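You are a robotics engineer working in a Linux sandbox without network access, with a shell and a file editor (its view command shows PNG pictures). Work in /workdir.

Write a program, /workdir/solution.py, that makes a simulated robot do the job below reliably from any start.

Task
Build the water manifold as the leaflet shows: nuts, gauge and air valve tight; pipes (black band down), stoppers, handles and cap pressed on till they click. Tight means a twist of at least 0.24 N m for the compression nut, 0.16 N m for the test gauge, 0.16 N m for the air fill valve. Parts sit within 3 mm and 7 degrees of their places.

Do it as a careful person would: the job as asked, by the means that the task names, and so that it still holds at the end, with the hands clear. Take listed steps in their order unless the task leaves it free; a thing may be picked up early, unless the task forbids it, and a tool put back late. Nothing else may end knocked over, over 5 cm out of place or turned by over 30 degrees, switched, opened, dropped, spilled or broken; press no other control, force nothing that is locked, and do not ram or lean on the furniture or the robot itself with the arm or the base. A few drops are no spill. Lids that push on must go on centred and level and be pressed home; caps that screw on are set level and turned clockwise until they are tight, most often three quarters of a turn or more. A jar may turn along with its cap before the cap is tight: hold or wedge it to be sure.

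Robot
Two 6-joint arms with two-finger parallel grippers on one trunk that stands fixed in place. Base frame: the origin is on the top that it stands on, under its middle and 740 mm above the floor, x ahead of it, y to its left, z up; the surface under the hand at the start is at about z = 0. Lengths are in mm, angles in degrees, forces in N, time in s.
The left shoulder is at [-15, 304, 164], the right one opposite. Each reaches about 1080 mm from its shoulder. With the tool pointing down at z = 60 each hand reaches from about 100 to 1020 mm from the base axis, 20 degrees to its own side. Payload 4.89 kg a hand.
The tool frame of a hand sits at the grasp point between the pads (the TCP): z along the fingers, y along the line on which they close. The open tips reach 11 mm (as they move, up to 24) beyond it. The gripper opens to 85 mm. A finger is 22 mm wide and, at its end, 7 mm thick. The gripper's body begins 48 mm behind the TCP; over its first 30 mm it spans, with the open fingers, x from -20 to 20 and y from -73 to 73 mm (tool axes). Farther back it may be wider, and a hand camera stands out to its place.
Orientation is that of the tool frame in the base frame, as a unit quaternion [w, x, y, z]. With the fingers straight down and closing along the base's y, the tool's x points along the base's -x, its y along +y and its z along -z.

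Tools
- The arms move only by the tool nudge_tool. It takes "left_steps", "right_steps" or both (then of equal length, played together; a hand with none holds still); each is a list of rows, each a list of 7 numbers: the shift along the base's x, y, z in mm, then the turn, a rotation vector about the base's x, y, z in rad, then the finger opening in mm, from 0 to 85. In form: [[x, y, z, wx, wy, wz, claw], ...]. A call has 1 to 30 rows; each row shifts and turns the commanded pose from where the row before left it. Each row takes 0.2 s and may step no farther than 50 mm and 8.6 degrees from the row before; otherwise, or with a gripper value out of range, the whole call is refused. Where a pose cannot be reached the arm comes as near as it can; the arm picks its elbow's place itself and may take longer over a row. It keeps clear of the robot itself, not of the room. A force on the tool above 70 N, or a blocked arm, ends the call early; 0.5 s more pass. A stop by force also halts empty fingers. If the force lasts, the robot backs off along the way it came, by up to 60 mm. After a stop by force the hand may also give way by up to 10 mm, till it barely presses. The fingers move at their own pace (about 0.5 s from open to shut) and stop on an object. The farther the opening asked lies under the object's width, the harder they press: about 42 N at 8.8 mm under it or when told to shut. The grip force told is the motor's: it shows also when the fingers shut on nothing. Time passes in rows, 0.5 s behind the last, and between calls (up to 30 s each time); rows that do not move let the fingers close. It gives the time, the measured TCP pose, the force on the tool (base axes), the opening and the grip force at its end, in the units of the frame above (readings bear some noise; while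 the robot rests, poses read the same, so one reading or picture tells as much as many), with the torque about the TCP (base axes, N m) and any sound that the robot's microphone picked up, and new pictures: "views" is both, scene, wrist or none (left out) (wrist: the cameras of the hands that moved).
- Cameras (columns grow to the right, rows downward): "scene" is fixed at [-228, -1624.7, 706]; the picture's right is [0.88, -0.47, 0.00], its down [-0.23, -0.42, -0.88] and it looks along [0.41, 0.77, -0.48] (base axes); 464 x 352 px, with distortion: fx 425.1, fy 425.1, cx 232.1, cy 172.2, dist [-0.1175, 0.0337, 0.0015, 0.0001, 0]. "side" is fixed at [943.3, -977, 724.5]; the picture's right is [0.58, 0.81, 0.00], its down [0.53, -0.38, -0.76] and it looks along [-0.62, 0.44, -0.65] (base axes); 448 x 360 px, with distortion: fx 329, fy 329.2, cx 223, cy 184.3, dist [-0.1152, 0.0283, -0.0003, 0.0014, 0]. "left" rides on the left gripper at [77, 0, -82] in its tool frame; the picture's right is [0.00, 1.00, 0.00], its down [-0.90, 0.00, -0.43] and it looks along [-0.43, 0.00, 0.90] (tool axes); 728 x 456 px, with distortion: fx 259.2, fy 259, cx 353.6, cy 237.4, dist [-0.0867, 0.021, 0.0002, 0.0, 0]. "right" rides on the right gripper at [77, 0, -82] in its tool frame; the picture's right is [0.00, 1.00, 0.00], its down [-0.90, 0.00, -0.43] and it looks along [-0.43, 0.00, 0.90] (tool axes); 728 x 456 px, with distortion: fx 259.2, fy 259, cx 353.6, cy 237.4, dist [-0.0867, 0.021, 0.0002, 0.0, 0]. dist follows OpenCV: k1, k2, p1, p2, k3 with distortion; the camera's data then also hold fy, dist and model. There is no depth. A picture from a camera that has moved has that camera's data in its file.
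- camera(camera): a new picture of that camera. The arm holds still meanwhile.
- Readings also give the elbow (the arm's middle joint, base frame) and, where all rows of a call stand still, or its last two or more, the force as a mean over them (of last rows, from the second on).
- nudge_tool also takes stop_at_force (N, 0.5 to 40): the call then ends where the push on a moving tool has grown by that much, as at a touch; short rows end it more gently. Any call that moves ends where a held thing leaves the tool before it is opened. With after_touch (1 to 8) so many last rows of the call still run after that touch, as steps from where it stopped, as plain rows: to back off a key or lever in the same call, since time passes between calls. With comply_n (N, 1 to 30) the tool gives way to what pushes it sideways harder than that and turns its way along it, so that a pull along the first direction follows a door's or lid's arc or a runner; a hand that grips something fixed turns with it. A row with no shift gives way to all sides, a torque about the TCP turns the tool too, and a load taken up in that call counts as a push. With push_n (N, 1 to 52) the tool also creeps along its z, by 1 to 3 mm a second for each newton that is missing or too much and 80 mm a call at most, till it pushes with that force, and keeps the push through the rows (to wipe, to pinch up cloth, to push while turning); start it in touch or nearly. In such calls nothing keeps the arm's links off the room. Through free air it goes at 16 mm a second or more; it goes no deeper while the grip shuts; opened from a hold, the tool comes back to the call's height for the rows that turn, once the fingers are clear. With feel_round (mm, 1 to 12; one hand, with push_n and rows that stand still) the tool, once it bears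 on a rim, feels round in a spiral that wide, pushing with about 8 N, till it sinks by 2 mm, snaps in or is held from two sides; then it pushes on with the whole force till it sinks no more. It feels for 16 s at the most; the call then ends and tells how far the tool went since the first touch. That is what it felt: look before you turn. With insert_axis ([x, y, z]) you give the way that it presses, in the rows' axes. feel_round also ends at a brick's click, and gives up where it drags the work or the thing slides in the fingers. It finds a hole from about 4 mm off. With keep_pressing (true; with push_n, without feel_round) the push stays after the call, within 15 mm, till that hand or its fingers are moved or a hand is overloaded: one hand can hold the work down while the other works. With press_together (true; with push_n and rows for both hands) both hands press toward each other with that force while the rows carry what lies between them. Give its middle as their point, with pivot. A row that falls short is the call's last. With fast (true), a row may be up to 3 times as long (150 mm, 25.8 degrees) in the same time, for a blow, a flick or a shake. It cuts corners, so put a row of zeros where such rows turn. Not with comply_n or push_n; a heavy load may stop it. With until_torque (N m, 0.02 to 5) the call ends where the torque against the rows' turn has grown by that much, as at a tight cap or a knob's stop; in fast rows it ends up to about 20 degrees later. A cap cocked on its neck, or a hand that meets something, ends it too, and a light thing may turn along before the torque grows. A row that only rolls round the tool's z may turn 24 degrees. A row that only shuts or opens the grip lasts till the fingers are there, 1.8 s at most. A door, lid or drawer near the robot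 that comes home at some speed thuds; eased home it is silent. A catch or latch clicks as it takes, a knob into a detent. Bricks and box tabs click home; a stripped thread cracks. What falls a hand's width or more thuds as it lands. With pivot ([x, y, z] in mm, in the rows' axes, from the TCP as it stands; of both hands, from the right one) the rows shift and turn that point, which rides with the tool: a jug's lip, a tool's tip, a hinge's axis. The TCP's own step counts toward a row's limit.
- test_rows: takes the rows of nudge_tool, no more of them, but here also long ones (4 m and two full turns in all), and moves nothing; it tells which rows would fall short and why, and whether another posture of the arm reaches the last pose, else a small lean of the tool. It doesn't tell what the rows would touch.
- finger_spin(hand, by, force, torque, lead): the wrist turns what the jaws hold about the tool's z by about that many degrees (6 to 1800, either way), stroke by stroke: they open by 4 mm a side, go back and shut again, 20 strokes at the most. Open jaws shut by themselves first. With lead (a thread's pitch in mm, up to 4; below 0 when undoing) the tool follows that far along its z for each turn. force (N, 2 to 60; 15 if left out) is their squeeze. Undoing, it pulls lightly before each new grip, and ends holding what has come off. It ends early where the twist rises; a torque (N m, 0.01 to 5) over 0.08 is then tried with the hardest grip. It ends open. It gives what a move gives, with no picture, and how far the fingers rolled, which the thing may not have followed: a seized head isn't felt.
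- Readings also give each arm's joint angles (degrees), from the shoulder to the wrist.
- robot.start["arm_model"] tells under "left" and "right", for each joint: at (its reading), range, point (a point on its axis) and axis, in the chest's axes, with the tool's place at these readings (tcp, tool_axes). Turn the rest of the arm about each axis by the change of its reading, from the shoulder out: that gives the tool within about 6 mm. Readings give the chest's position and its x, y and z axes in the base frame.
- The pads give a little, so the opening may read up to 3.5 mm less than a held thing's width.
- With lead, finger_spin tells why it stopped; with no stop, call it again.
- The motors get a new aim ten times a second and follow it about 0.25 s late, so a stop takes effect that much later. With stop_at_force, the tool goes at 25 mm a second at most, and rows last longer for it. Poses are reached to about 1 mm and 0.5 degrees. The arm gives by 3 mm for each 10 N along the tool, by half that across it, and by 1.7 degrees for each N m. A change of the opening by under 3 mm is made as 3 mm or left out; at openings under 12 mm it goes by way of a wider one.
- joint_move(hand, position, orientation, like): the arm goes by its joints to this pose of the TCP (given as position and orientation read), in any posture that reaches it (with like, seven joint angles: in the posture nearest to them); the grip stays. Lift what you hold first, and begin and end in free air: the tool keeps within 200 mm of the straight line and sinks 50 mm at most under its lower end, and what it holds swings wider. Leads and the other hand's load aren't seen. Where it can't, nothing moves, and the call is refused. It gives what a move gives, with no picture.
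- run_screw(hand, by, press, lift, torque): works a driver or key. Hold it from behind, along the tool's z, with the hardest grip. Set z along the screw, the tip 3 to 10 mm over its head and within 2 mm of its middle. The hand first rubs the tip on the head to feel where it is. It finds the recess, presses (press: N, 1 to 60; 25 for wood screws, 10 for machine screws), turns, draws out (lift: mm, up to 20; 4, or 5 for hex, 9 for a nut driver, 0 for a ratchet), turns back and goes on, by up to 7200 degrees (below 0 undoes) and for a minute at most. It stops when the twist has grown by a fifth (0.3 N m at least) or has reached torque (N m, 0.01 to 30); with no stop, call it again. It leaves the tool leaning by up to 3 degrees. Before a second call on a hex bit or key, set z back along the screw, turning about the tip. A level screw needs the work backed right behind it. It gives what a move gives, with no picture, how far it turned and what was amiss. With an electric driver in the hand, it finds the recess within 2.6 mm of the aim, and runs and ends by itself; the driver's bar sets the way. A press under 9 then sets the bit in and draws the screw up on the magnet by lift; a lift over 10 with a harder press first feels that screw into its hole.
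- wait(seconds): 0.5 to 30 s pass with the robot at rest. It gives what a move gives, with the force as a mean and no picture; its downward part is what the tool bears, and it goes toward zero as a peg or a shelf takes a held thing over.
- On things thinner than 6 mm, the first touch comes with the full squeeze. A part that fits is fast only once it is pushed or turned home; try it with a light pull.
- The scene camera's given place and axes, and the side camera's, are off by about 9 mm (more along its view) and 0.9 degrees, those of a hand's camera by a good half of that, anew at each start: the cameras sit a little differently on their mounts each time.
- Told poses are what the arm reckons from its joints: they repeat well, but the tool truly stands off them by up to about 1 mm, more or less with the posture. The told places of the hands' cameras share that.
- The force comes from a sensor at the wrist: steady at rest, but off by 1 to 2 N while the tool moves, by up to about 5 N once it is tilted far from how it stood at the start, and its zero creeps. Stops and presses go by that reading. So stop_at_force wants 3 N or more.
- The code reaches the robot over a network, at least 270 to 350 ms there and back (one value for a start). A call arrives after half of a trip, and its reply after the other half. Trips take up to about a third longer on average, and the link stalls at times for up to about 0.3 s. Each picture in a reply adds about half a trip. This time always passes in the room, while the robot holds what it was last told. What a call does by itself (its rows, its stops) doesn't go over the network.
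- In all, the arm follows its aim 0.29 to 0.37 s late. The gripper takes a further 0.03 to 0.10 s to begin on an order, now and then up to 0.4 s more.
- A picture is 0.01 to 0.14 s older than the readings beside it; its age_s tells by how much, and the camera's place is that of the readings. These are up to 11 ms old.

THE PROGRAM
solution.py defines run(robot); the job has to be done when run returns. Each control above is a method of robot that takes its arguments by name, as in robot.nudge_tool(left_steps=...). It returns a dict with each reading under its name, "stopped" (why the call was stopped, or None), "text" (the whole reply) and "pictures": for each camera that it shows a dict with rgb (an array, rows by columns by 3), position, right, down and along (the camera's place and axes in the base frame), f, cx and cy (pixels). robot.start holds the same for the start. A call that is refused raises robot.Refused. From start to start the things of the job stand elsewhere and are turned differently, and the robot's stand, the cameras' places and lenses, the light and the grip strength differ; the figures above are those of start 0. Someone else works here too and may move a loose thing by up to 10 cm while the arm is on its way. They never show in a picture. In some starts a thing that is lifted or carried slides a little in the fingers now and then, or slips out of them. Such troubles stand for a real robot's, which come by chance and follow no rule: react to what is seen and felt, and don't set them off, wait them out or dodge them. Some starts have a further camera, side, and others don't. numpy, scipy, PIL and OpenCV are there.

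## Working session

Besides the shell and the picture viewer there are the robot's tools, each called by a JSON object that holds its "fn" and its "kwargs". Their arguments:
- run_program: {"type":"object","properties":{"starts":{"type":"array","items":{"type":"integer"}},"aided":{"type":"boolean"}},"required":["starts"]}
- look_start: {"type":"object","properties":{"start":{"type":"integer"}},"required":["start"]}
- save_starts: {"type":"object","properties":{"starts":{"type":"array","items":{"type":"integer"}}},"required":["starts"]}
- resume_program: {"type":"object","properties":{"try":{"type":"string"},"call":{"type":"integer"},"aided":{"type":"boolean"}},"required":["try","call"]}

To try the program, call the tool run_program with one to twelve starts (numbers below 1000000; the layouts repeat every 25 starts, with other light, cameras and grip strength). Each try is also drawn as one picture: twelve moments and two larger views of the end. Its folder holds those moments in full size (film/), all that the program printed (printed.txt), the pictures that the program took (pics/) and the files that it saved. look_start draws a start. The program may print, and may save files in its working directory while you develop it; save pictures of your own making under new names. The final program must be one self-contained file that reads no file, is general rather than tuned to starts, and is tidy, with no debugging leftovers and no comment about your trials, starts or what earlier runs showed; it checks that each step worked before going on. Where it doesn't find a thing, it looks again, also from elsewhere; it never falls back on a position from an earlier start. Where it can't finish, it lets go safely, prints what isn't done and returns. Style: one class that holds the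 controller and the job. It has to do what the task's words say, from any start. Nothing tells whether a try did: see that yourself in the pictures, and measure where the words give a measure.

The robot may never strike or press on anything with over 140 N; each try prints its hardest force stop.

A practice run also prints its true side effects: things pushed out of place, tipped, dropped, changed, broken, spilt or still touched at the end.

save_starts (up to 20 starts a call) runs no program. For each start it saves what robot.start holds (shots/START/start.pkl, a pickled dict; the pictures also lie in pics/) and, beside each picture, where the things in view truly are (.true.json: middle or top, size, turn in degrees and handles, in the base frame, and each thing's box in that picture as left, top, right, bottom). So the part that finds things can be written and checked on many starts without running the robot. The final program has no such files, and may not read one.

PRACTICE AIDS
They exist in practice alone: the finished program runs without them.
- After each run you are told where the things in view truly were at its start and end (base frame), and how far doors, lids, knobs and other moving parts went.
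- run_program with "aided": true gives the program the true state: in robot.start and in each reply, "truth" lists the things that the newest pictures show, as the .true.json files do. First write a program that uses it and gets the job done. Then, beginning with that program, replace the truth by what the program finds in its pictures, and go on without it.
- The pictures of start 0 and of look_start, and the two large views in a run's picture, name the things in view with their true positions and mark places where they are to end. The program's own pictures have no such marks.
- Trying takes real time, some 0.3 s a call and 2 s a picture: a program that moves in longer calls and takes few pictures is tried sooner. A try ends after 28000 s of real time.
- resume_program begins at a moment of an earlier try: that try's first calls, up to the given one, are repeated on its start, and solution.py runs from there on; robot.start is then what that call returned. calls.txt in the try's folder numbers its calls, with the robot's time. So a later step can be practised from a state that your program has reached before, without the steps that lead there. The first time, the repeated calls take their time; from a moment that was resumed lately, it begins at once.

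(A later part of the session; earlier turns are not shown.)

```bash
cd /workdir; sed -n 1420,1810p mb.py
```

```text
        """Finds how the hand's camera truly sits, from pictures of the manifold from all round."""
        arm, model, marks = self.arm, self.manifold_model(), box(-150, 150, -57, 57, 0, 60)
        spread = np.array([10, 10, 3, 4, 4, 4, 0.6, 0.6, 0.6])
        over = 40 + 60 * bool(self.mounted())

        def place(values, view):
            return view.told @ inv(twist(values[3:])) @ inv(view.told) @ slid(self.manifold, values[:3])

        def misses(values):
            return np.concatenate([values / spread] + [
                (apply(place(values, view), marks) - apply(frame, marks)).ravel() for view, frame in sights])

        for attempt in range(3):
            sights = []
            for x, distance, yaw, tilt in ((0, 270, 0, 20), (40, 220, 90, 0), (0, 240, 180, 0), (-40, 220, -90, 10)):
                view = self.look_at(apply(self.manifold, [x, 0, over]), distance, yaw + 20 * attempt, tilt)
                if view:
                    self.chart(view)
                    guess = settle(view, model, self.manifold)[1]
                    values, quality = fit([view], model, lambda trial, _: guess @ twist(trial),
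                                          (5, 5, 5, 1, 1, 1), (8, 6, 4, 3, 2, 1.5), 5)
                    if quality > 0.45:
                        sights.append((view, guess @ twist(values)))
            if len(sights) > 2:
                views = [view for view, _ in sights]
                values, quality = fit(views, model, place, spread, (4, 3, 2, 1.5, 1.5), 4,
                                      least_squares(misses, np.zeros(9)).x)
                if quality > 0.45:
                    self.manifold = slid(self.manifold, values[:3])
                    arm.mount, arm.calibrated = twist(values[3:]), True
                    return self.correct(views)
        raise RuntimeError(f"the {arm.name} camera can't be measured against the manifold")

    def correct(self, views):
        for view in views:
            view.eye = view.told @ self.arm.mount
            mask_robot(view, 5)
        return views

    def place_rack(self, views):
        """Finds the rack, and the pipes on its pegs by their colours."""
        on_manifold = (abs(apply(inv(self.manifold), TABLE)) < [180, 65, 1]).all(-1)
        quality, found = find_board(views, RACK, on_manifold)
        if quality < 0.5:
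            return
        self.rack = fit_on_table(views, RACK, found, (3, 3, 2), (3, 2, 1.5), 4)[0]
        self.loose = [part for part in self.loose if not part.racked]
        frames, votes = [pose(apply(self.rack, [x, 0, RACK_TOP])) for x in RACK_PEGS], [Counter() for _ in RACK_PEGS]
        for view in views:
            hidden = view.robot.copy()
            for k in np.argsort([norm((frame - view.eye)[:3, 3]) for frame in frames]):
                shown = silhouette(view, [cylinder(5, 45, 85)], frames[k]) & ~hidden
                hidden |= silhouette(view, [cylinder(9, 0, 92)], frames[k])
                if shown.sum() > 20:
                    votes[k][None if view.mat[shown].mean() > 0.3 else tone_of(view.tone[shown])] += shown.sum()
        for frame, tones in zip(frames, votes):
            tone = max(tones, key=tones.get, default=None)
            if tone in OUTLETS:
                self.loose.append(make_part("pipe", tone, frame, racked=True))
        self.outline_unknown()

    def move_rack(self, found):
        for part in self.racked():
            part.pose = pose([*(found @ inv(self.rack) @ part.pose)[:2, 3], RACK_TOP])
        self.rack = found

    def knows(self, part):
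        return any(part is other for other in self.loose)

    def forget(self, part):
        self.loose = [other for other in self.loose if other is not part]

    def lose(self, part):
        self.forget(part)
        self.last_loss = middle(part)

    def fixtures(self, view, boards=True):
        """Where a picture shows the robot and the things that are no loose parts, perhaps without their wood."""
        area = silhouette(view, self.manifold_model().skins[not boards:] + END_PLUGS, self.manifold)
        if self.rack is not None:
            area |= silhouette(view, self.rack_model().skins[2 * (not boards):], self.rack)
        if self.easel is not None:
            area |= silhouette(view, EASEL.skins, self.easel)
        for arm in self.arms:
            area |= silhouette(view, [cylinder(75, 0, 60)], pose(arm.base * [1, 1, 0]))
        return grown(area, 2) | view.robot

    def notice(self, view, target=None):
        """Brings the map up to date with a picture; the target is measured anew unless it was examined."""
        if bare_share(view, MANIFOLD.solids[:1], self.manifold) > 0.08:
            found = self.track(view, self.manifold_model(), self.manifold)
            self.manifold = self.manifold if found is None else found
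        if self.rack is not None and bare_share(view, RACK.solids[:1], self.rack) > 0.1:
            found = self.track(view, self.rack_model(), self.rack)
            self.move_rack(self.rack if found is None else found)
        unknown = self.fixtures(view)
        hidden = unknown.copy()
        for part in [part for part in self.loose if not part.racked]:
            drawn = silhouette(view, KINDS[part.kind].model.solids, part.pose)
            shown, distance = drawn & ~hidden, norm(middle(part) - view.eye[:3, 3])
            settled = part.examined or (part is not target and part.score > 1.05 and distance > 0.8 * part.range)
            plain = distance < 450 and sample(view, view.mat, project(view, middle(part)), 12)[1]
            if plain and shown.sum() > max(30, 0.5 * drawn.sum()) and view.mat[shown].mean() > 0.8:
                self.lose(part)
            elif settled and view.mat[shown].sum() < 0.4 * shown.sum():
                unknown |= grown(drawn, 2)
        for found in find_parts(view, unknown, self.manifold[:3, 3]):
            near = [part for part in self.loose if norm((middle(part) - middle(found))[:2])
                    < 0.9 * (KINDS[part.kind].side + KINDS[found.kind].side)]
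            if not near:
                self.loose.append(found)
            elif not near[0].racked and (doubt(found) < 1.5 * doubt(near[0]) or near[0] is target):
                revise(near[0], found)
        self.chart(view)

    def clues(self, view, site):
        """Where a picture shows the colour of a site's part on something that is not known."""
        hidden = self.fixtures(view, boards=False)
        if {"white", "black"} & set(tones_for(site)):
            hidden |= grown(silhouette(view, LABEL, self.manifold), 2)
        if self.rack is not None:
            hidden |= grown(silhouette(view, RACK_HOLES, self.rack), 2)
        for part in self.loose:
            if part.sure:
                hidden |= grown(silhouette(view, KINDS[part.kind].model.solids, part.pose), 2)
        return colour_clues(view, site.kind, tones_for(site), hidden, self.boards())

    def examine(self, site, place):
        """Looks at a place from three sides for a site's part, however it lies; tells whether one is there."""
        views = []
        for yaw in (0, 120, 240):
            view = self.look_at(place, 200, yaw, -20, farther=(275,))
            if view:
                self.notice(view)
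                views.append(view)
        clues = [self.clues(view, site) for view in views]
        part = len(views) > 1 and locate(views, clues, site.kind, place, self.boards(), self.chance)
        if part:
            if part.kind in ("pipe", "nut", "cap") and upside_down(views, part):
                part.pose = upended(part.kind, part.pose)
            part.tone, part.range, part.sure, part.examined = tones_for(site)[0], 100.0, True, True
            self.loose = [other for other in self.loose if other.sure or gap_to(middle(other), part) > 4] + [part]
        return bool(part)

    def viewpoints(self):
        """Places to look at for a missing part: where one was lost, then on and all round the manifold."""
        centre = self.manifold[:3, 3]
        grid = [np.array([x, centre[1] + y, 0]) for x in (130, 420) for y in (-440, -220, 0, 200, 380)]
        if self.last_loss is None:
            return sorted(grid, key=lambda place: norm(place - centre))
        places = [self.last_loss * [1, 1, 0], *apply(self.manifold, [[-90, 0, 0], [90, 0, 0]]), *grid]
        return sorted(places, key=lambda place: norm(place - places[0]))

    def on_mat(self, place):
        stands = [MAST_POLE[0], *(arm.base for arm in self.arms)]
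        return self.unknown[cells_of(place)] > 25 and all(norm((place - stand)[:2]) > 115 for stand in stands)

    def search(self, satisfied, rounds, site=None):
        """Looks from one place after another, each round from another side, till it is satisfied.

        Patches of the colour of the site's part are examined."""
        for _ in range(rounds):
            examined = []
            for place in self.viewpoints():
                if satisfied():
                    return True
                view = self.look_at(place, 340, (0, 120, -120)[self.searches % 3])
                if view is None and self.searches:
                    self.use(self.arm.other)
                    view = self.look_at(place, 340)
                if view is None:
                    continue
                if any(other.kind == "pipe" and not other.part and not self.candidates(other) for other in self.sites):
                    self.place_rack([view])
                self.notice(view)
                for patch in coloured_places(view, self.clues(view, site), site.kind) if site else ():
                    fresh = all(norm(patch - other) > 40 for other in examined)
                    if fresh and self.on_mat(patch) and not satisfied():
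                        examined.append(patch)
                        self.examine(site, patch)
            self.searches += 1
        return satisfied()

    def wanted(self, site):
        empty = [other for other in self.sites if not other.part]
        return sum(other.kind == site.kind and tones_for(other) == tones_for(site) for other in empty)

    def candidates(self, site):
        """The surest of the parts that suit a site, no more than are still wanted."""
        return sorted([part for part in self.loose if suits(part, site)], key=doubt)[:self.wanted(site)]

    def all_found(self):
        return all(sum(part.score > 1.02 for part in self.candidates(site)) == self.wanted(site) for site in self.sites)

    def survey(self):
        """Finds the manifold, the easel, the rack and all parts."""
        for self.arm in self.arms:
            self.follow([shifted(self.arm.command, max(0, 400 - self.arm.command[2, 3]) * UP)])
        self.use(self.arms[0])
        views = self.overview()
        self.place_easel()
        views = self.calibrate() + self.correct(views)
        for y in (280, -340):
            view = self.look_at(np.array([300, self.manifold[1, 3] + y, 0]), 370, 0, 10)
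            if view:
                self.chart(view)
                views.append(view)
        self.place_easel()
        self.place_rack(views)
        for view in views:
            self.notice(view)
        self.search(self.all_found, 1)
        for part in self.loose:
            part.sure = part.racked or (part.kind != "pipe" and rest_of(part.pose) == rests(part.kind)[0])

    def see_manifold(self):
        """Measures the manifold from where the hand is; False if it had to go and look for it."""
        model, view = self.manifold_model(), self.picture()
        found = self.track(view, model, self.manifold)
        steep = view.eye[2, 2] < -0.65
        if found is not None and (steep or apart(found, self.manifold)[0] < 3):
            self.manifold = found if steep else self.manifold
            return True
        view = self.look_at(apply(self.manifold, [0, 0, 80]), 280)
        found = view and self.track(view, model, self.manifold)
        if found is None:
            self.overview()
        else:
            self.manifold = found
        return False

    # ------------------------------------------------------------ planning

    def rated(self, arm, tools, paths, gap, ignore=(), need=SNUG):
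        """(cost, tool) for the tool poses whose paths are free, the best first."""
        room = self.clearance(arm, tools, gap, ignore=ignore)
        tools, room = tools[room > need], room[room > need]
        if len(tools):
            room = np.minimum(room, self.clearance(arm, paths(tools), gap, ignore=ignore).min(0))
        costs = np.maximum(0, 12 - room) / 3 + self.effort(arm, joints_for(arm, tools))
        return [(costs[k], tools[k]) for k in np.argsort(costs) if room[k] > need]

    def standoff(self, part):
        return 90 if part.kind in ("pipe", "gauge") else 60

    def lift(self, part):
        return (60 if part.racked else 25) * UP

    def headroom(self, kind):
        """How far the fingers rise to be clear of a part that they have let go."""
        return 78 if kind == "pipe" else 45

    def ways_off(self, part, tools):
        """Poses on the way to each grasp and on the way up from it."""
        away = [backed(tools, self.standoff(part) * share) for share in (0.2, 0.4, 0.7, 1)]
        return away + [shifted(tools, self.lift(part) * share) for share in (0.5, 1)]

    def picks(self, arm, part, group):
        return self.rated(arm, group.tools, lambda tools: self.ways_off(part, tools), group.opening, [part],
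                          1.2 if self.cramped else SNUG)

    def entry_poses(self, site, hold):
        """The tool poses that set the held part upright on the mouth of its place."""
        upright = pose(attitude=down(tilt_for(hold)))
        mouth = apply(self.manifold, [site.x, site.y, site.entry])
        tool = shifted(upright, mouth - (upright @ hold)[:3, 3])
        if site.kind == "handle":
            return spun(tool, mouth, heading(self.manifold[:, 0]) - heading((tool @ hold)[:, 0]) + np.array([0, 180]))
        return spun(tool, mouth, heading(self.manifold[:, 0]) + np.arange(0, 360, 15))

    def placings(self, arm, site, hold, need=SNUG):
        tilt, depth = tilt_for(hold), site.entry - site.seat
        if abs(hold[1, 2]) > 0.1 or abs(tilt) > 58:
            return []
        own_pipe = [other.part for other in self.sites if other.x == site.x and other.kind == "pipe"]
        ignore = own_pipe if site.kind in ("ring", "nut") else ()
        heights = np.linspace(-depth, self.headroom(site.kind), 7)
        rated = self.rated(arm, self.entry_poses(site, hold), lambda tools: [shifted(tools, z * UP) for z in heights],
                           round(KINDS[site.kind].width[1] + 7), ignore, need)
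        return [(cost + abs(tilt) / 25 + max(0, -tilt) / 90, tool) for cost, tool in rated]

    def switching(self, arm):
        return 0 if arm is self.arm else 2.5 if arm.calibrated else 4

    def direct_plan(self, parts, site, known):
        """The best way to take one of the parts and bring it straight to its place, or None."""
        options = [(group.cost + self.switching(arm), arm, part, group)
                   for part in parts for group in grasps(part, self.cramped) if group.proper for arm in self.arms]
        best = None
        for cost, arm, part, group in sorted(options, key=lambda option: option[0]):
            if best and cost >= best.cost - 0.5:
                break
            hold = inv(group.tools[0]) @ part.pose
            key = (arm.name, *hold[:3, 2:].round(1).ravel())
            if key not in known:
                known[key] = self.placings(arm, site, hold)
            picks = known[key] and self.picks(arm, part, group)
            if picks and (not best or cost + picks[0][0] + known[key][0][0] < best.cost):
                best = Record(cost=cost + picks[0][0] + known[key][0][0], arm=arm, part=part, group=group,
                              tool=picks[0][1], rest=None)
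        return best

    def open_spots(self, part):
        """Places on the bare mat with much room, near the manifold and handy for an arm."""
        free = self.bare | (self.unknown > 60)
        free[free] = block_distance(TABLE[free][:, None], np.zeros(1), self.obstacles([part]) + MAST_FOOT) > 3
        room = CELL * distance_transform_edt(free)
        awkward = np.min([abs(norm(TABLE[..., :2] - arm.base[:2], axis=2) - 520) for arm in self.arms], 0)
        merit = np.minimum(room, 100) - 0.06 * norm(TABLE - self.manifold[:3, 3], axis=2) - 0.05 * awkward
        merit[(room < 38) | (awkward > 200) | (TABLE[..., 0] < 130)] = -np.inf
        spots = []
        while len(spots) < 8 and np.isfinite(merit.max()):
            spots.append(TABLE[np.unravel_index(merit.argmax(), merit.shape)])
            merit[norm(TABLE - spots[-1], axis=2) < 90] = -np.inf
        return spots

    def put_downs(self, arm, part, hold, opening, spots):
        """(cost, tool, pose of the part) for setting it down as it was taken or more upright."""
        spec, options, rise = KINDS[part.kind], [], self.headroom(part.kind) * UP
        taken = part.pose @ inv(hold)
        leans = (tilt_for(hold) + np.arange(0, 360, 90) + 180) % 360 - 180
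        if abs(hold[1, 2]) > 0.7:
            leans = [np.degrees(np.arctan2(taken[2, 0], -taken[2, 2]))]
        for lean in leans:
            tool = pose(attitude=down(lean))
            frame = tool @ hold
            rest = rest_of(frame)
            if abs(lean) > 58 or not (part.stray or (rest in rests(part.kind) and frame[2, 2] > part.pose[2, 2] - 0.5)):
                continue
            tool[2, 3] = -corners_of(part.kind, frame)[:, 2].min()
            drop = max(0, 1 - apply(tool, box(-11, 11, 0, 0, 0, tip(spec.width[0])))[:, 2].min())
            if drop > (10 if rest == "lying" or part.stray else 3):
                continue
            centre = apply(tool @ hold, spec.height / 2 * UP) * [1, 1, 0]
            for order, spot in enumerate(spots):
                tools = spun(shifted(tool, spot - centre + drop * UP), spot, np.arange(0, 360, 20))
                options += [(cost + order / 3 - 3 * frame[2, 2], tool, shifted(tool @ hold, -drop * UP))
                            for cost, tool in self.rated(arm, tools, lambda tools: [shifted(tools, rise)],
                                                         opening, [part])]
        return sorted(options, key=lambda option: option[0])

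    def staging_plan(self, parts, site, known, stages):
        """A way to set a part down elsewhere, so that it gets to its place after so many such stages."""
        options = [(group.cost + self.switching(arm), arm, part, group)
                   for part in parts for group in grasps(part, self.cramped) for arm in self.arms]
        spots, tried = self.open_spots(parts[0]), set()
        for _, arm, part, group in sorted(options, key=lambda option: option[0]):
            for _, pick in self.picks(arm, part, group)[:1]:
                for _, _, frame in self.put_downs(arm, part, inv(pick) @ part.pose, group.opening, spots):
                    staged, rest = make_part(part.kind, part.tone, frame), rest_of(frame)
                    direction = frame[:2, 2] if rest == "lying" else frame[:2, 0] * (part.kind == "handle")
                    key = (rest, *middle(staged).round(-1), *(2 * direction).round())
                    if key in tried or (rest == "lying" and sum(old[0] == rest for old in tried) >= 36 / stages ** 2):
                        continue
                    tried.add(key)
                    everything = self.loose
                    self.forget(part)
                    onward = self.plan([staged], site, known, stages - 1)
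                    self.loose = everything
                    if onward and onward.cost < 11:
                        return Record(cost=onward.cost, arm=arm, part=part, group=group, tool=pick, rest=frame)
        return None

    def clearing_plan(self, part):
        """A way to take a part anyhow and set it down in the open, or None."""
        spots, options = self.open_spots(part), []
        for group in sorted(rough_grasps(part), key=lambda group: group.cost):
            if len(options) < 20:
                options += [(group.cost + self.switching(arm) + cost, arm, group, tool)
                            for arm in self.arms for cost, tool in self.picks(arm, part, group)[:1]]
        stray, part.stray = part.stray, True
        for cost, arm, group, tool in sorted(options, key=lambda option: option[0]):
            for _, _, frame in self.put_downs(arm, part, inv(tool) @ part.pose, group.opening, spots):
                part.examined = part.sure = True
                return Record(cost=cost, arm=arm, part=part, group=group, tool=tool, rest=frame)
        part.stray = stray
        return None

    def plan(self, parts, site, known, stages):
        if stages:
            return self.staging_plan(parts, site, known, stages)
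        return self.direct_plan(parts, site, known)

    def best_plan(self, site):
        """The plan with the fewest stages that isn't awkward."""
        parts, known, awkward = self.candidates(site), {}, None
        for stages in range(3):
            plan = self.plan(parts, site, known, stages)
            if plan and plan.cost < 13:
                return plan
            awkward = awkward or plan
```

```bash
cd /workdir; sed -n 1810,2195p mb.py
```

```text
            awkward = awkward or plan
        return awkward

    def stroke_plan(self, site):
        """The arm, tilt and range of headings in which a part can be turned on its thread."""
        thread, spec, best = THREADS[site.kind], KINDS[site.kind], None
        yaws, gap = np.arange(0, 360, 5), round(spec.width[1] + 6)
        for arm in (self.arm, self.arm.other):
            for tilt in thread.tilts:
                floor = self.switching(arm) * 5 + abs(tilt) / 5 + 3 * (tilt < 0)
                if best and floor + 1200 / thread.stroke >= best.cost:
                    continue
                tools = self.stroke_poses(site, tilt, yaws)
                room = self.clearance(arm, [tools, shifted(tools, -thread.travel * UP)], gap, ignore=[site.part]).min(0)
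                roll = joints_for(arm, tools)[:, 5]
                steps = (room > SNUG) & np.roll(room > SNUG, -1) & (abs(np.roll(roll, -1) - roll) < 30)
                for first in np.flatnonzero(steps & ~np.roll(steps, 1)):
                    span = 5 * np.argmin(np.roll(steps, -first))
                    sweep, centre = min(span, thread.stroke), yaws[first] + span / 2
                    gate = self.stroke_poses(site, tilt, [centre])[0]
                    way = [backed(gate, distance) for distance in (15, 30, 50, 80)]
                    if (sweep >= 25 and (not best or floor + 1200 / sweep < best.cost)
                            and self.clearance(arm, way, gap, ignore=[site.part]).min() > SNUG):
                        best = Record(cost=floor + 1200 / sweep, arm=arm, tilt=tilt, centre=centre, sweep=sweep,
                                      gap=gap)
        return best

    def stroke_poses(self, site, tilt, yaws):
        thread, axis = THREADS[site.kind], apply(self.manifold, [site.x, site.y, 0])
        return spun(pinch(axis, thread.loose + thread.tips, tilt, KINDS[site.kind].width[0], True), axis, yaws)

    # ------------------------------------------------------------ handling

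    def measure(self, part):
        """Measures a part from the pose before its grasp; False if it is no longer there."""
        view = self.picture()
        if part.racked:
            found = self.track(view, self.rack_model(), self.rack)
            self.move_rack(self.rack if found is None else found)
        before = part.pose
        self.notice(view, part)
        if part.pose is before and not part.stray and self.knows(part):
            model = KINDS[part.kind].model
            found, quality = fit_on_table([view], model, part.pose, (3, 3, 6), (5, 4, 3, 2, 1.5), 1, middle(part))
            if bare_share(view, model.solids, found) < min(0.35, 1.4 * quality - 0.2):
                part.pose = found
            else:
                self.lose(part)
        return self.knows(part)

    def final_grasp(self, plan):
        """The planned grasp, brought up to date by a last look at the part; None if it no longer fits."""
        part, group, stray = plan.part, plan.group, plan.part.stray
        if not self.measure(part) or not part.sure or part.stray != stray:
            self.arm.shunned.append(plan.tool)
            return None
        if stray:
            return plan.tool
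        tools = np.concatenate([other.tools for other in grasps(part, self.cramped) if other.width == group.width])
        distance, angle = apart(tools, plan.tool)
        best = np.argmin(distance + angle)
        room = self.clearance(self.arm, [tools[best], *self.ways_off(part, tools[best])], group.opening, ignore=[part])
        return tools[best] if distance[best] < 12 and angle[best] < 14 and room.min() > 1 else None

    def take(self, plan):
        """Picks the part up as planned; False if that came to nothing."""
        arm, part, group = self.arm, plan.part, plan.group
        if not self.travel(backed(plan.tool, self.standoff(part)), group.opening):
            return False
        tool, start = self.final_grasp(plan), arm.command
        if tool is None:
            return False
        if self.align(backed(tool, self.standoff(part) - 10)):
            self.follow([tool], step=5, stop_at_force=8)
        if apart(self.measured(arm), tool)[0] < 2.5:
            self.grip(0)
            if self.holds(group.width):
                hold = inv(self.measured(arm)) @ part.pose
                hold[1, 3] -= apply(hold, KINDS[part.kind].height / 2 * UP)[1]
                arm.load = Record(part=part, hold=hold, width=group.width, opening=group.opening)
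                self.forget(part)
                self.follow([shifted(tool, self.lift(part))], step=20)
                return self.still_held()
        self.follow([start], group.opening)
        arm.shunned.append(tool)
        self.notice(self.picture(), part)
        part.sure = part.racked
        return False

    def still_held(self):
        arm = self.arm
        if not self.holds(arm.load.width):
            self.last_loss, arm.load = arm.command[:3, 3].copy(), None
        return arm.load is not None

    def put_down(self, wanted=None):
        """Sets the held part on an open spot of the mat, as near as may be to the wanted pose."""
        arm, load = self.arm, self.arm.load
        spots = self.open_spots(load.part)
        if wanted is not None:
            spots.append(apply(wanted, KINDS[load.part.kind].height / 2 * UP) * [1, 1, 0])
        options = self.put_downs(arm, load.part, load.hold, load.opening, spots)
        if wanted is not None:
            options.sort(key=lambda option: sum(apart(option[2], wanted)))
        for _, tool, frame in options[:4]:
            arrived = self.travel(shifted(tool, 45 * UP))
            if not self.still_held():
                return
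            if arrived and self.follow([shifted(tool, 10 * UP)]):
                self.follow([shifted(tool, -1 * UP)], step=2, stop_at_force=3.5)
                self.follow([shifted(tool, self.headroom(load.part.kind) * UP)], load.opening)
                part, arm.load = make_part(load.part.kind, load.part.tone, frame), None
                part.sure = wanted is not None and not load.part.stray
                self.loose.append(part)
                return
        raise RuntimeError(f"there is no room to set the {load.part.kind} down")

    def foot_height(self):
        return (self.measured(self.arm) @ self.arm.load.hold)[2, 3]

    def bring(self, site):
        """Holds the part just over its place and returns the tool's pose at the mouth, or None."""
        arm, checked = self.arm, False
        for _ in range(4):
            options = self.placings(arm, site, arm.load.hold, 1)
            arrived = options and self.travel(shifted(options[0][1], 45 * UP))
            if not options or not self.still_held():
                return None
            if not arrived:
                continue
            if checked or self.see_manifold():
                tools = self.entry_poses(site, arm.load.hold)
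                distance, angle = apart(tools, options[0][1])
                if distance[angle.argmin()] < 8:
                    tool = tools[angle.argmin()]
                    return tool if self.align(shifted(tool, 10 * UP)) and self.still_held() else None
            else:
                checked = True
        return None

    def sink(self, height, step, force):
        """Lowers the held part's foot to a height, till it meets this force; tells whether it got there."""
        drop = (self.arm.command @ self.arm.load.hold)[2, 3] - height
        return drop < 0 or self.follow([shifted(self.arm.command, -drop * UP)], step=step, stop_at_force=force)

    def lead_home(self, site, feel):
        """Leads the part from over its mouth down to its seat; tells whether it went in."""
        clicks, sleeve, width = self.clicks, site.kind in ("ring", "nut"), self.arm.load.width
        for depth in site.narrows:
            self.sink(site.entry - depth - 3 if sleeve else site.seat - 2, 2, 4)
            if self.foot_height() > site.entry - depth and self.holds(width):
                self.push(8, feel_round=feel)
            if not self.holds(width):
                return self.foot_height() < site.entry - 2
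            if self.foot_height() > site.entry - depth:
                return self.clicks > clicks
        if sleeve:
            self.sink(site.seat, 5, 8)
            return self.foot_height() < site.entry - 35 or not self.holds(width)
        deepest = shifted(self.arm.command, -13 * UP)
        if site.kind not in THREADS and self.follow([deepest], step=2, stop_at_force=36):
            self.arm.command = deepest
            self.follow([self.measured(self.arm)])
        return self.clicks > clicks or self.foot_height() < site.seat + 3

    def caught(self, tool):
        """Draws the part gently up from its place; if it holds on there, it is eased back."""
        start = self.arm.command
        self.follow([shifted(start, 1.5 * UP)])
        if self.follow([shifted(tool, 14 * UP)], step=4, stop_at_force=6) or not self.holds(self.arm.load.width):
            return False
        self.follow([start], step=3, stop_at_force=12)
        return True

    def insert(self, site):
        """Puts the held part into its place and lets go; False if it was set down or lost instead."""
        arm, load = self.arm, self.arm.load
        for feel in (3, 5):
            tool = self.bring(site)
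            if tool is None:
                break
            clicks = self.clicks
            if self.lead_home(site, feel) or self.caught(tool):
                height = {"ring": 68, "nut": THREADS["nut"].loose}.get(site.kind, site.seat)
                site.part, site.turned, arm.load = load.part, 0.0, None
                site.part.pose, site.part.home = pose([site.x, site.y, height]), self.clicks > clicks
                self.follow([shifted(tool, self.headroom(site.kind) * UP)], round(load.width[1] + 7))
                return True
            self.follow([shifted(tool, 45 * UP)])
            if not self.still_held():
                return False
        if arm.load:
            self.put_down()
        return False

    def press_home(self, site):
        """Presses on the part with the shut fingers; tells whether it then sits on its seat."""
        top = site.seat + {"handle": 16.5}.get(site.kind, KINDS[site.kind].height)

        def poses(tilt):
            axis = apply(self.manifold, [site.x, site.y, 0])
            return spun(pinch(axis, top, tilt, 0), axis, heading(self.manifold[:, 0]) + np.arange(0, 360, 30))

        def above(tools):
            return [shifted(tools, 55 * UP)]

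        beneath = [other.part for other in self.sites if (other.x, other.y) == (site.x, site.y)]
        options = [(cost + self.switching(arm) + abs(tilt) / 5, arm, tilt, tool)
                   for arm in self.arms for tilt in (0, 20, -20, 35, -35)
                   for cost, tool in self.rated(arm, poses(tilt), above, 0, beneath)[:1]]
        for _, arm, tilt, tool in sorted(options, key=lambda option: option[0])[:3]:
            self.use(arm)
            if not self.travel(shifted(tool, 55 * UP), 0) or not self.see_manifold():
                continue
            tools, clicks = poses(tilt), self.clicks
            tool = tools[apart(tools, tool)[1].argmin()]
            self.align(shifted(tool, 20 * UP))
            touched = not self.follow([shifted(tool, -4 * UP)], step=3, stop_at_force=5)
            if touched:
                self.push(52)
            home = touched and (self.clicks > clicks or self.measured(arm)[2, 3] < tool[2, 3] + 1.2)
            self.follow([shifted(tool, 55 * UP)])
            if not touched:
                self.last_loss, site.part = tool[:3, 3], None
            if home or not touched:
                return home
        return False

    def swing(self, site, angle, rate, gap, torque, feed=0.0):
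        """Shuts the fingers to the gap and turns clockwise about the thread's axis; returns how far."""
        arm, count = self.arm, int(np.ceil(angle / rate))
        start, axis = self.measured(arm), apply(self.manifold, [site.x, site.y, site.part.pose[2, 3] + 10])
        rows = [[0] * 6 + [gap]] * (gap != arm.gap)
        rows += [[0, 0, -feed / count, 0, 0, -np.radians(angle) / count, gap]] * count
        if self.play(rows, pivot=(axis - start[:3, 3]).tolist(), until_torque=torque):
            arm.command = self.measured(arm)
            return max(0.0, (heading(start[:, 1]) - heading(arm.command[:, 1]) + 90) % 360 - 90)
        arm.command = shifted(spun(start, axis, [-angle])[0], -feed * UP)
        return angle

    def strain(self, site, sweep):
        """A slow stroke with the hardest grip; returns how far it went and the twist that it met."""
        limit, idle, angle = THREADS[site.kind].tight, self.sensed("torque")[2], 0.0
        self.grip(0)
        while True:
            felt = self.sensed("torque")[2] - idle
            if angle > sweep - 1 or (angle > 60 and felt < 0.15) or not self.holds(KINDS[site.kind].width):
                return angle, min(felt, 0.9 * limit)
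            angle += self.swing(site, min(sweep - angle, 35), 1.2, 0, max(limit - max(felt, 0), 0.2))
            if self.reading["stopped"]:
                return angle, limit * ("torque grew" in self.reading["stopped"])

    def reach_thread(self, site):
        """Brings a hand before the part and measures the manifold; returns the plan of the strokes or None."""
        checked = False
        for _ in range(4):
            plan = self.stroke_plan(site)
            if plan is None:
                self.cramped = min(self.cramped + 1, 2)
                continue
            self.use(plan.arm)
            if self.travel(backed(self.stroke_poses(site, plan.tilt, [plan.centre])[0], 80), plan.gap):
                if checked or self.see_manifold():
                    return plan
                checked = True
        return None

    def tighten(self, site):
        """Screws the part down stroke by stroke, and at last slowly against its stop."""
        thread, width, plan = THREADS[site.kind], KINDS[site.kind].width, self.reach_thread(site)
        if plan is None:
            return False

        def arc(first, last):
            """Tool poses between two angles from the beginning of the stroke."""
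            angles = np.linspace(last, first, int(abs(last - first) / (STEP_ANGLE - 0.4)) + 1, endpoint=False)
            tools = self.stroke_poses(site, plan.tilt, plan.centre + plan.sweep / 2 - angles[::-1])
            return list(shifted(tools, (site.part.pose[2, 3] - thread.loose) * UP))

        at, felt, missing = plan.sweep / 2, 0.0, False
        gate = arc(at, at)[0]
        arrived = self.align(backed(gate, 60)) and self.follow([gate], step=5, stop_at_force=8)
        while arrived and felt < thread.tight and site.turned < 4000 and self.follow(arc(at, 0), plan.gap):
            if felt > 0.15:
                at, felt = self.strain(site, plan.sweep)
            else:
                feed = plan.sweep * thread.travel / 1200
                at = self.swing(site, plan.sweep, 8, round(width[0] - 5), thread.snug, feed)
                felt = thread.snug * bool(self.reading["stopped"])
            if not self.holds(width):
                missing = not site.turned
                break
            site.turned += max(at, 5)
            site.part.pose[2, 3] = thread.loose - thread.travel * min(site.turned / 1200, 1)
            if self.reading["stopped"]:
                self.grip(plan.gap)
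                self.arm.command = self.measured(self.arm)
        self.follow(arc(at, plan.sweep / 2) * arrived + [backed(gate, 80)], plan.gap)
        if missing:
            self.last_loss, site.part = gate[:3, 3], None
        if felt >= thread.tight and site.turned < 500 and not site.jammed:
            site.jammed = True
            return False
        return felt >= thread.tight

    def find(self, site):
        """Makes sure that a part for the site is known and how it lies; False while that takes more looking."""
        if self.last_loss is not self.sought:
            self.search(lambda: len(self.candidates(site)) == self.wanted(site), 1, site)
            self.sought = self.last_loss
        if not self.search(lambda: bool(self.candidates(site)), 3, site):
            raise RuntimeError(f"no {site.name} is to be found")
        for part in self.candidates(site):
            if not part.sure and self.knows(part):
                if not self.examine(site, middle(part)) and part.examined:
                    self.lose(part)
                part.sure = True
        parts = self.candidates(site)
        return bool(parts) and all(part.sure for part in parts)

    def choose(self, site):
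        """The next move toward a site: strays are cleared first, and a part's neighbours if nothing else helps."""
        parts = sorted(self.candidates(site), key=lambda part: not part.stray)
        plan = self.clearing_plan(parts[0]) if parts[0].stray else self.best_plan(site)
        if plan or self.cramped < 2:
            return plan
        around = [part for part in self.loose if not part.racked and gap_to(middle(part), parts[0]) < FAR]
        around.sort(key=lambda part: gap_to(middle(part), parts[0]))
        return next(filter(None, map(self.clearing_plan, around)), None)

    def fetch(self, site):
        """Takes a part for the site and either mounts it or sets it down in a better place."""
        if not self.find(site):
            return
        plan = self.choose(site)
        if plan is None:
            if self.cramped == 2:
                self.search(lambda: False, 1)
                for part in self.candidates(site):
                    part.sure = part.racked
            self.cramped = min(self.cramped + 1, 2)
            return
        self.use(plan.arm)
        if self.take(plan):
            if plan.rest is None:
                self.insert(site)
            else:
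                self.put_down(plan.rest)

    def complete(self, site):
        """Mounts the part of one site and makes it fast."""
        self.cramped = 0
        for _ in range(18):
            if not site.part:
                self.fetch(site)
            elif site.kind in THREADS:
                if self.tighten(site):
                    return
            elif site.kind == "ring" or site.part.home or self.press_home(site):
                return
        raise RuntimeError(f"the {site.name} could not be made fast")

    def withdraw(self):
        """Sets down what is still held and takes the hands clear."""
        try:
            if self.arm.load:
                self.put_down()
            if not self.travel(shifted(self.arm.command, 150 * UP)):
                self.park()
        except (RuntimeError, self.robot.Refused) as trouble:
            print(f"Could not withdraw: {trouble}.")

    def build(self):
        waiting = list(self.sites)
        try:
            self.survey()
            while waiting:
                self.complete(waiting[0])
                print(f"Done: {waiting.pop(0).name}.")
        except (RuntimeError, self.robot.Refused) as trouble:
            print(f"Stopped: {trouble}. Not done: {', '.join(site.name for site in waiting)}.")
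        self.withdraw()


def run(robot):
    ManifoldBuilder(robot).build()
```

View /workdir/runs/016_start337/film.png

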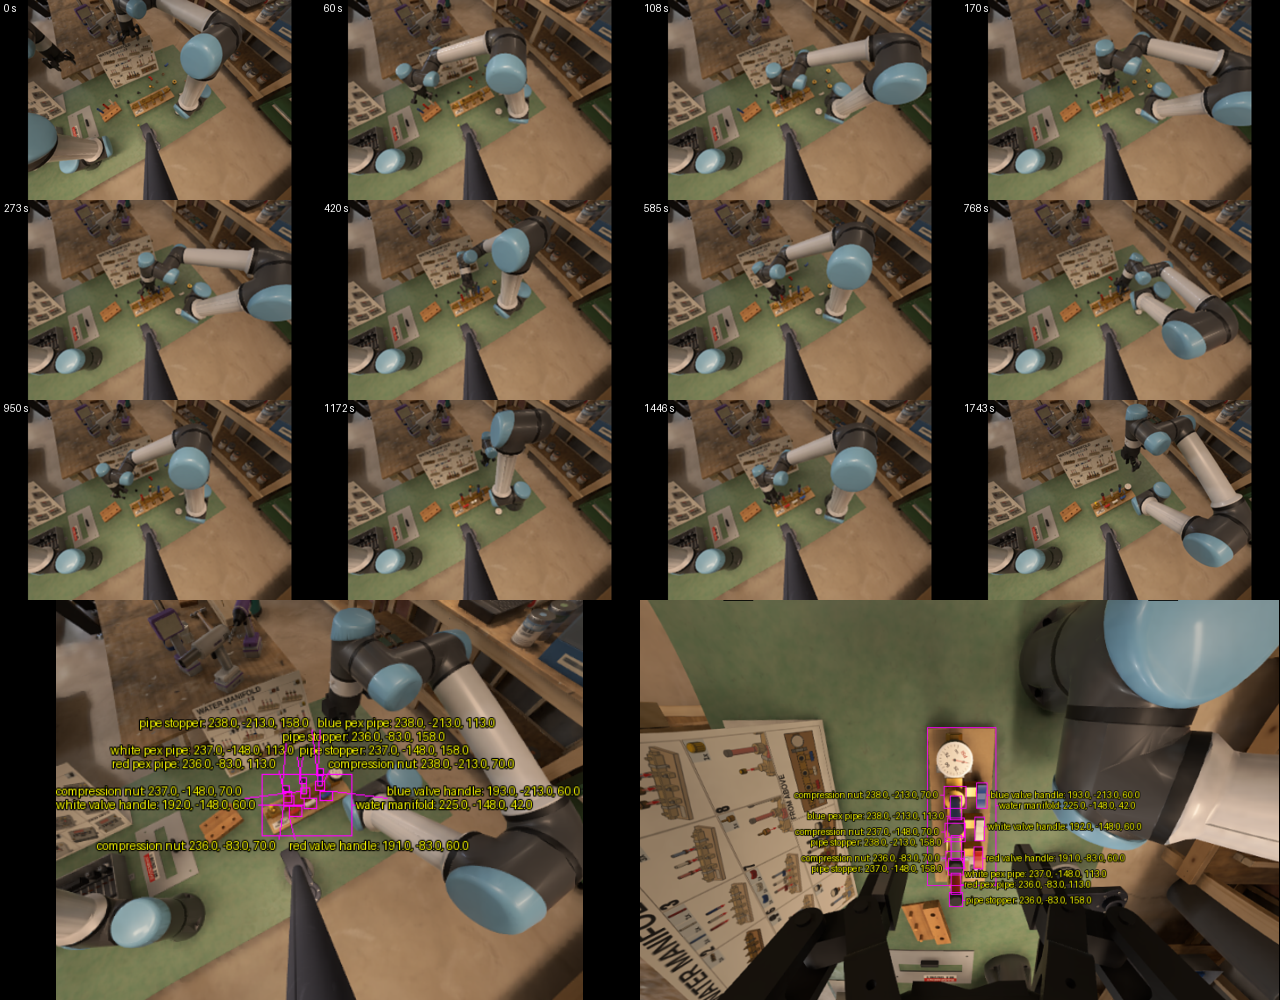

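```bash
cd /workdir/tmp; cat tl.py; OMP_NUM_THREADS=1 python3 tl.py 016_start330;  OMP_NUM_THREADS=1 python3 tl.py 016_start332; tail -3 ../runs/016_start330/log.txt; cat ../src/tail.py
```

```text
from tape import *
import re
for run in sys.argv[1:]:
    T=load(run)
    b=None
    for k,(n,a,r) in enumerate(T):
        for l in r.get('text','').split('\n'):
            if 'leant' in l: print(run[-3:],k,l,r['right_position'],r['right_joint angles'],r['right_elbow'],len(a.get('right_steps',[])),r['stopped'] and r['stopped'][:60])
    print([l for l in T[-1][2].get('text','').split('\n') if 'hardest' in l])
330 69 the right upper arm leant on something, up to 15 N [425.8, -545.5, 87.5] [-38.0, -3.8, 0.0, 135.0, 130.8, 91.9, -82.7] [41.9, -397.1, 588.0] 13 None
330 76 the right upper arm leant on something, up to 8 N [183.4, -199.4, 231.2] [29.7, -39.0, 0.0, 131.6, 90.9, 90.9, -23.8] [-175.8, -547.1, 494.1] 12 None
330 82 the right upper arm leant on something, up to 6 N [376.3, -664.9, 86.7] [-56.1, -1.8, 0.0, 133.3, 131.5, 91.9, -86.3] [58.0, -405.0, 589.1] 15 None
330 88 the right upper arm leant on something, up to 5 N [248.4, -187.8, 231.3] [24.9, -29.7, 0.0, 128.0, 96.3, 90.6, -13.4] [-134.0, -502.0, 533.0] 13 None
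330 94 the right upper arm leant on something, up to 8 N [272.6, -460.1, 86.7] [-41.7, -29.8, 0.0, 149.0, 108.6, 95.3, -26.2] [-93.2, -274.2, 533.0] 9 None
330 100 the right upper arm leant on something, up to 6 N [120.0, -205.4, 231.9] [27.9, -44.1, 0.0, 131.7, 77.7, 83.4, 34.2] [-205.1, -552.1, 469.1] 9 None
330 106 the right upper arm leant on something, up to 8 N [332.8, -420.3, 90.2] [-30.0, -26.0, 0.0, 148.4, 120.5, 89.5, 14.8] [-98.1, -321.0, 546.1] 9 None
330 113 the right upper arm leant on something, up to 7 N [184.5, -195.3, 233.1] [27.8, -39.9, 0.0, 131.9, 91.0, 88.5, 64.3] [-183.9, -541.0, 489.9] 12 None
330 265 the right upper arm leant on something, up to 8 N [198.7, -547.9, 88.3] [-67.5, -26.2, 0.0, 147.2, 103.1, 103.1, -35.6] [-4.9, -244.1, 544.9] 11 None
330 272 the right upper arm leant on something, up to 7 N [109.2, -204.1, 235.2] [23.4, -40.7, 0.0, 129.8, 69.8, 79.3, 28.4] [-197.0, -524.2, 485.9] 11 None
330 328 the right upper arm leant on something, up to 9 N [444.6, -279.6, 77.8] [-21.2, -2.1, 0.0, 141.5, 130.8, 55.8, -105.3] [48.2, -408.0, 588.9] 21 None
330 331 the right upper arm leant on something, up to 9 N [450.4, -245.8, 28.7] [-15.3, 9.2, 0.0, 142.8, 145.9, 55.4, -100.7] [127.2, -430.8, 584.0] 11 None
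330 332 the right upper arm leant on something, up to 6 N [450.4, -245.7, 28.7] [-15.3, 9.2, 0.0, 142.8, 146.0, 55.4, -100.7] [127.2, -430.8, 584.0] 1 None
330 333 the right upper arm leant on something, up to 5 N [450.2, -245.6, 53.8] [-15.3, 4.4, 0.0, 141.6, 140.0, 55.4, -100.7] [94.1, -421.9, 587.8] 2 None
330 334 the right upper arm leant on something, up to 8 N [179.8, -179.0, 230.0] [60.6, -0.5, 0.0, 112.2, 63.1, 119.7, -23.6] [51.9, -419.9, 589.0] 21 None
330 404 the right upper arm leant on something, up to 13 N [251.6, -531.4, 82.7] [-55.6, -18.6, 0.0, 143.7, 105.8, 99.2, -25.7] [-11.0, -304.0, 567.3] 22 None
330 416 the right upper arm leant on something, up to 13 N [211.0, -421.7, 191.4] [-8.7, -43.1, 0.0, 140.8, 85.3, 117.8, 114.4] [-226.1, -369.1, 474.0] 15 None
330 418 the right upper arm leant on something, up to 13 N [212.8, -488.1, 76.5] [-48.8, -15.9, 0.0, 144.6, 97.0, 105.3, -22.8] [-11.0, -328.0, 573.0] 16 None
[]
332 63 the right upper arm leant on something, up to 13 N [277.5, -482.5, 86.7] [-42.4, -27.0, 0.0, 148.3, 112.1, 98.0, -41.4] [-78.0, -285.0, 543.1] 12 None
332 77 the right upper arm leant on something, up to 6 N [226.1, -552.7, 86.9] [-69.9, -29.8, 0.0, 148.7, 107.4, 95.6, 155.6] [-5.9, -219.0, 533.0] 30 None
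332 84 the right upper arm leant on something, up to 4 N [264.2, -205.4, 230.3] [21.7, -22.1, 0.0, 122.3, 87.3, 92.4, 169.9] [-91.1, -472.1, 558.1] 10 None
332 385 the right upper arm leant on something, up to 12 N [269.5, -429.6, 84.0] [-26.4, -20.6, 0.0, 145.0, 105.5, 101.8, -30.7] [-70.9, -347.1, 561.9] 22 None
332 392 the right upper arm leant on something, up to 9 N [227.1, 34.3, 76.2] [43.7, 11.4, 0.0, 120.6, 122.2, 70.9, 62.0] [115.9, -357.0, 581.1] 17 None
[]
Done: gauge.
   #585 t1486 r 4r g58  -> [50.9 -211.2 335.1] yaw -188 tilt -0 gap 58.4 F [-0.4, 0.2, -0.7] Tz 0.02
manifold [183.0 -181.0 0.0 yaw -172.5] rack [355.1 7.5 0.0 yaw 99.8] easel [525.0 -255.0 0.0 yaw 3.0]


# ================================================================ development tail
import pickle
import sys
import time
import traceback

MODE = "@MODE@"
console, LOG = print, None


def print(*things):
    if LOG:
        LOG.write(" ".join(map(str, things)) + "\n")
    else:
        console(*things)


def short(frame):
    return None if frame is None else f"[{frame[0, 3]:.1f} {frame[1, 3]:.1f} {frame[2, 3]:.1f} yaw {heading(frame[:, 0]):.1f}]"


def describe(part):
    axis = part.pose[:, 2] if rest_of(part.pose) == "lying" else part.pose[:, 0]
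    return f"{part.tone} {part.kind} {rest_of(part.pose)} {middle(part)[:2].round(1)} dir {heading(axis):.0f} r{part.range:.0f} s{part.score:.2f}" + (
        "" if part.sure else " UNSURE") + (" EX" if part.examined else "") + (
        f" STRAY z{middle(part)[2]:.1f} up{part.pose[2, 2]:.2f}" if part.stray else "")


def tool_text(tool):
    tilt = np.degrees(np.arctan2(tool[2, 0], -tool[2, 2]))
    return f"[{tool[0, 3]:.1f} {tool[1, 3]:.1f} {tool[2, 3]:.1f}] yaw {heading(tool[:, 1]) - 90:.0f} tilt {tilt:.0f}"


class Spy:
    def __init__(self, robot):
        self.robot, self.start, self.Refused, self.count = robot, robot.start, robot.Refused, 0
        self.live = getattr(robot, "replay", None) is not True
        self.tape = open("tape.pkl", "wb") if self.live else None
        self.keep("start", {}, robot.start)

    def keep(self, name, arguments, reply):
        if self.live:
            reply = dict(reply)
            reply["pictures"] = {k: {**p, "rgb": cv2.imencode(".png", p["rgb"])[1]} for k, p in reply.get("pictures", {}).items()}
            pickle.dump((name, arguments, reply), self.tape)
            self.tape.flush()

    def nudge_tool(self, **arguments):
        reply = self.robot.nudge_tool(**arguments)
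        self.count += 1
        self.keep("nudge_tool", arguments, reply)
        hand = "left" if "left_steps" in arguments else "right"
        w, x, y, z = reply[f"{hand}_orientation"]
        tool = pose(reply[f"{hand}_position"], 0, Rotation.from_quat([x, y, z, w]).as_matrix())
        rows = arguments[f"{hand}_steps"]
        options = " ".join(f"{k}={v}" for k, v in arguments.items() if k not in ("left_steps", "right_steps", "pivot", "insert_axis"))
        note = ""
        if reply.get("heard"):
            note += f" HEARD {reply['heard']}"
        if reply["stopped"]:
            note += f" STOP {reply['stopped'][:90]}"
        if "out of reach" in reply["text"]:
            note += " REACH " + reply["text"][reply["text"].index("out of reach") - 30:][:220].replace("\n", " ")
        print(f"   #{self.count} t{reply['clock']:.0f} {hand[0]} {len(rows)}r g{rows[-1][6]:.0f} {options} -> {tool_text(tool)} gap {reply[hand + '_finger_gap']}"
              f" F {reply[hand + '_contact_force']} Tz {reply[hand + '_torque'][2]}{note}")
        return reply

    def camera(self, **arguments):
        reply = self.robot.camera(**arguments)
        self.count += 1
        self.keep("camera", arguments, reply)
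        print(f"   #{self.count} picture")
        return reply


def brief(value):
    if isinstance(value, Record):
        fields = vars(value)
        if "entry" in fields:
            return value.name
        if "group" in fields:
            return (f"plan {value.arm.name} direct={value.rest is None} cost={fields.get('cost', 0):.1f} w={value.group.width} "
                    f"{describe(value.part)} tool {tool_text(value.tool)}" + ("" if value.rest is None else f" rest {short(value.rest)} {rest_of(value.rest)}"))
        if "sweep" in fields:
            return f"strokes {value.arm.name} tilt {value.tilt} centre {value.centre} sweep {value.sweep}"
        if "kind" in fields:
            return describe(value)
        return fields.get("name", "view")
    if isinstance(value, np.ndarray) and value.shape == (4, 4):
        return short(value)
    if isinstance(value, np.ndarray):
        return str(value.round(0))
    if isinstance(value, (list, tuple)):
        return f"{len(value)} items"
    return "fn" if callable(value) else str(value)


def traced(name):
    method = getattr(ManifoldBuilder, name)

    def wrapper(self, *arguments, **options):
        print(f"> {name}({', '.join(map(brief, arguments))})")
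        began = time.process_time()
        result = method(self, *arguments, **options)
        print(f"< {name} = {brief(result)} cpu {time.process_time() - began:.1f}")
        if name in ("calibrate", "see_manifold"):
            print("  manifold", short(self.manifold), "mount", self.arm.mount[:3, 3].round(2),
                  np.degrees(Rotation.from_matrix(self.arm.mount[:3, :3]).as_rotvec()).round(2))
        if name == "examine" and result:
            print("  examined", describe(self.loose[-1]))
        if name == "measure":
            print("  measured", describe(arguments[0]))
        if name == "survey":
            report(self)
            save_state(self, "survey.pkl")
        if name == "complete":
            save_state(self, f"state_{self.robot.count}.pkl")
        return result

    setattr(ManifoldBuilder, name, wrapper)


def save_state(self, name):
    if self.robot.live:
        with open(name, "wb") as file:
            pickle.dump({k: v for k, v in vars(self).items() if k != "robot"}, file)


def report(self):
    print("manifold", short(self.manifold), "rack", short(self.rack), "easel", short(self.easel))
    for part in sorted(self.loose, key=lambda part: part.kind):
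        print("    ", describe(part))


for traced_name in ("survey overview calibrate search see_manifold best_plan stroke_plan measure take put_down bring lead_home "
                    "insert press_home tighten strain complete park track examine clearing_plan caught back_out").split():
    traced(traced_name)


class Dropper(ManifoldBuilder):
    """Fault injection: lets go of parts in mid-carry; tightens one thread only."""
    drop = skipped = False

    def play(self, rows, **options):
        if self.drop and self.arm.load and len(rows) > 4 and not options:
            self.drop = False
            k = self.dice.integers(0, len(rows))
            print(f"DROP {self.arm.load.part.tone} {self.arm.load.part.kind} in row {k} of {len(rows)}")
            rows = [list(row) for row in rows[:k + 2]]
            for row in rows[k:]:
                row[6] = min(85, self.arm.load.width[1] + 12)
            super().play(rows)
            super().play([[0] * 6 + [0]])
            self.reading["stopped"] = "injected"
            return "injected"
        return super().play(rows, **options)

    def tighten(self, site):
        return super().tighten(site) if site is self.chosen else True

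    def search(self, satisfied, rounds, site=None):
        return super().search(satisfied, 1 if rounds == 1 or not self.skipped else 0, site)

    def build(self):
        self.dice = np.random.default_rng(int(abs(self.robot.start["pictures"]["scene"]["position"][0]) * 10))
        self.chosen = [site for site in self.sites if site.kind in THREADS][self.dice.choice([0, 1, 2, 3, 3, 3, 4])]
        self.survey()
        for site in list(self.sites):
            if not any(site is other for other in self.sites):
                continue
            self.drop = self.dice.random() < (0.3 if site.kind in ("pipe", "valve") else 0.45) and site is not self.chosen
            try:
                self.complete(site)
            except RuntimeError as trouble:
                print("SKIP", site.name, trouble)
                self.skipped = True
                if self.arm.load:
                    break
                for x, yaw in ((-80, 0), (80, 0), (-80, 180), (80, 180)):
                    self.look_at(apply(self.manifold, [x, 0, 20]), 290, yaw)
                self.sites = [other for other in self.sites if other is not site and not (
                    site.kind in ("pipe", "valve") and (other.x, other.y) == (site.x, site.y))]
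        self.withdraw()


def run(robot):
    global LOG
    if getattr(robot, "replay", None) is not True:
        LOG = open("log.txt", "w", buffering=1)
    builder = (Dropper if MODE == "drop" else ManifoldBuilder)(Spy(robot))
    try:
        if MODE == "survey":
            builder.survey()
        else:
            builder.build()
    except Exception:
        print(traceback.format_exc())
        console('CRASH', traceback.format_exc()[-300:])
    report(builder)
    save_state(builder, "end.pkl")
    console("calls", builder.robot.count, "clock", builder.reading.get("clock"), "mounted", len(builder.mounted()), "loose", len(builder.loose))
```

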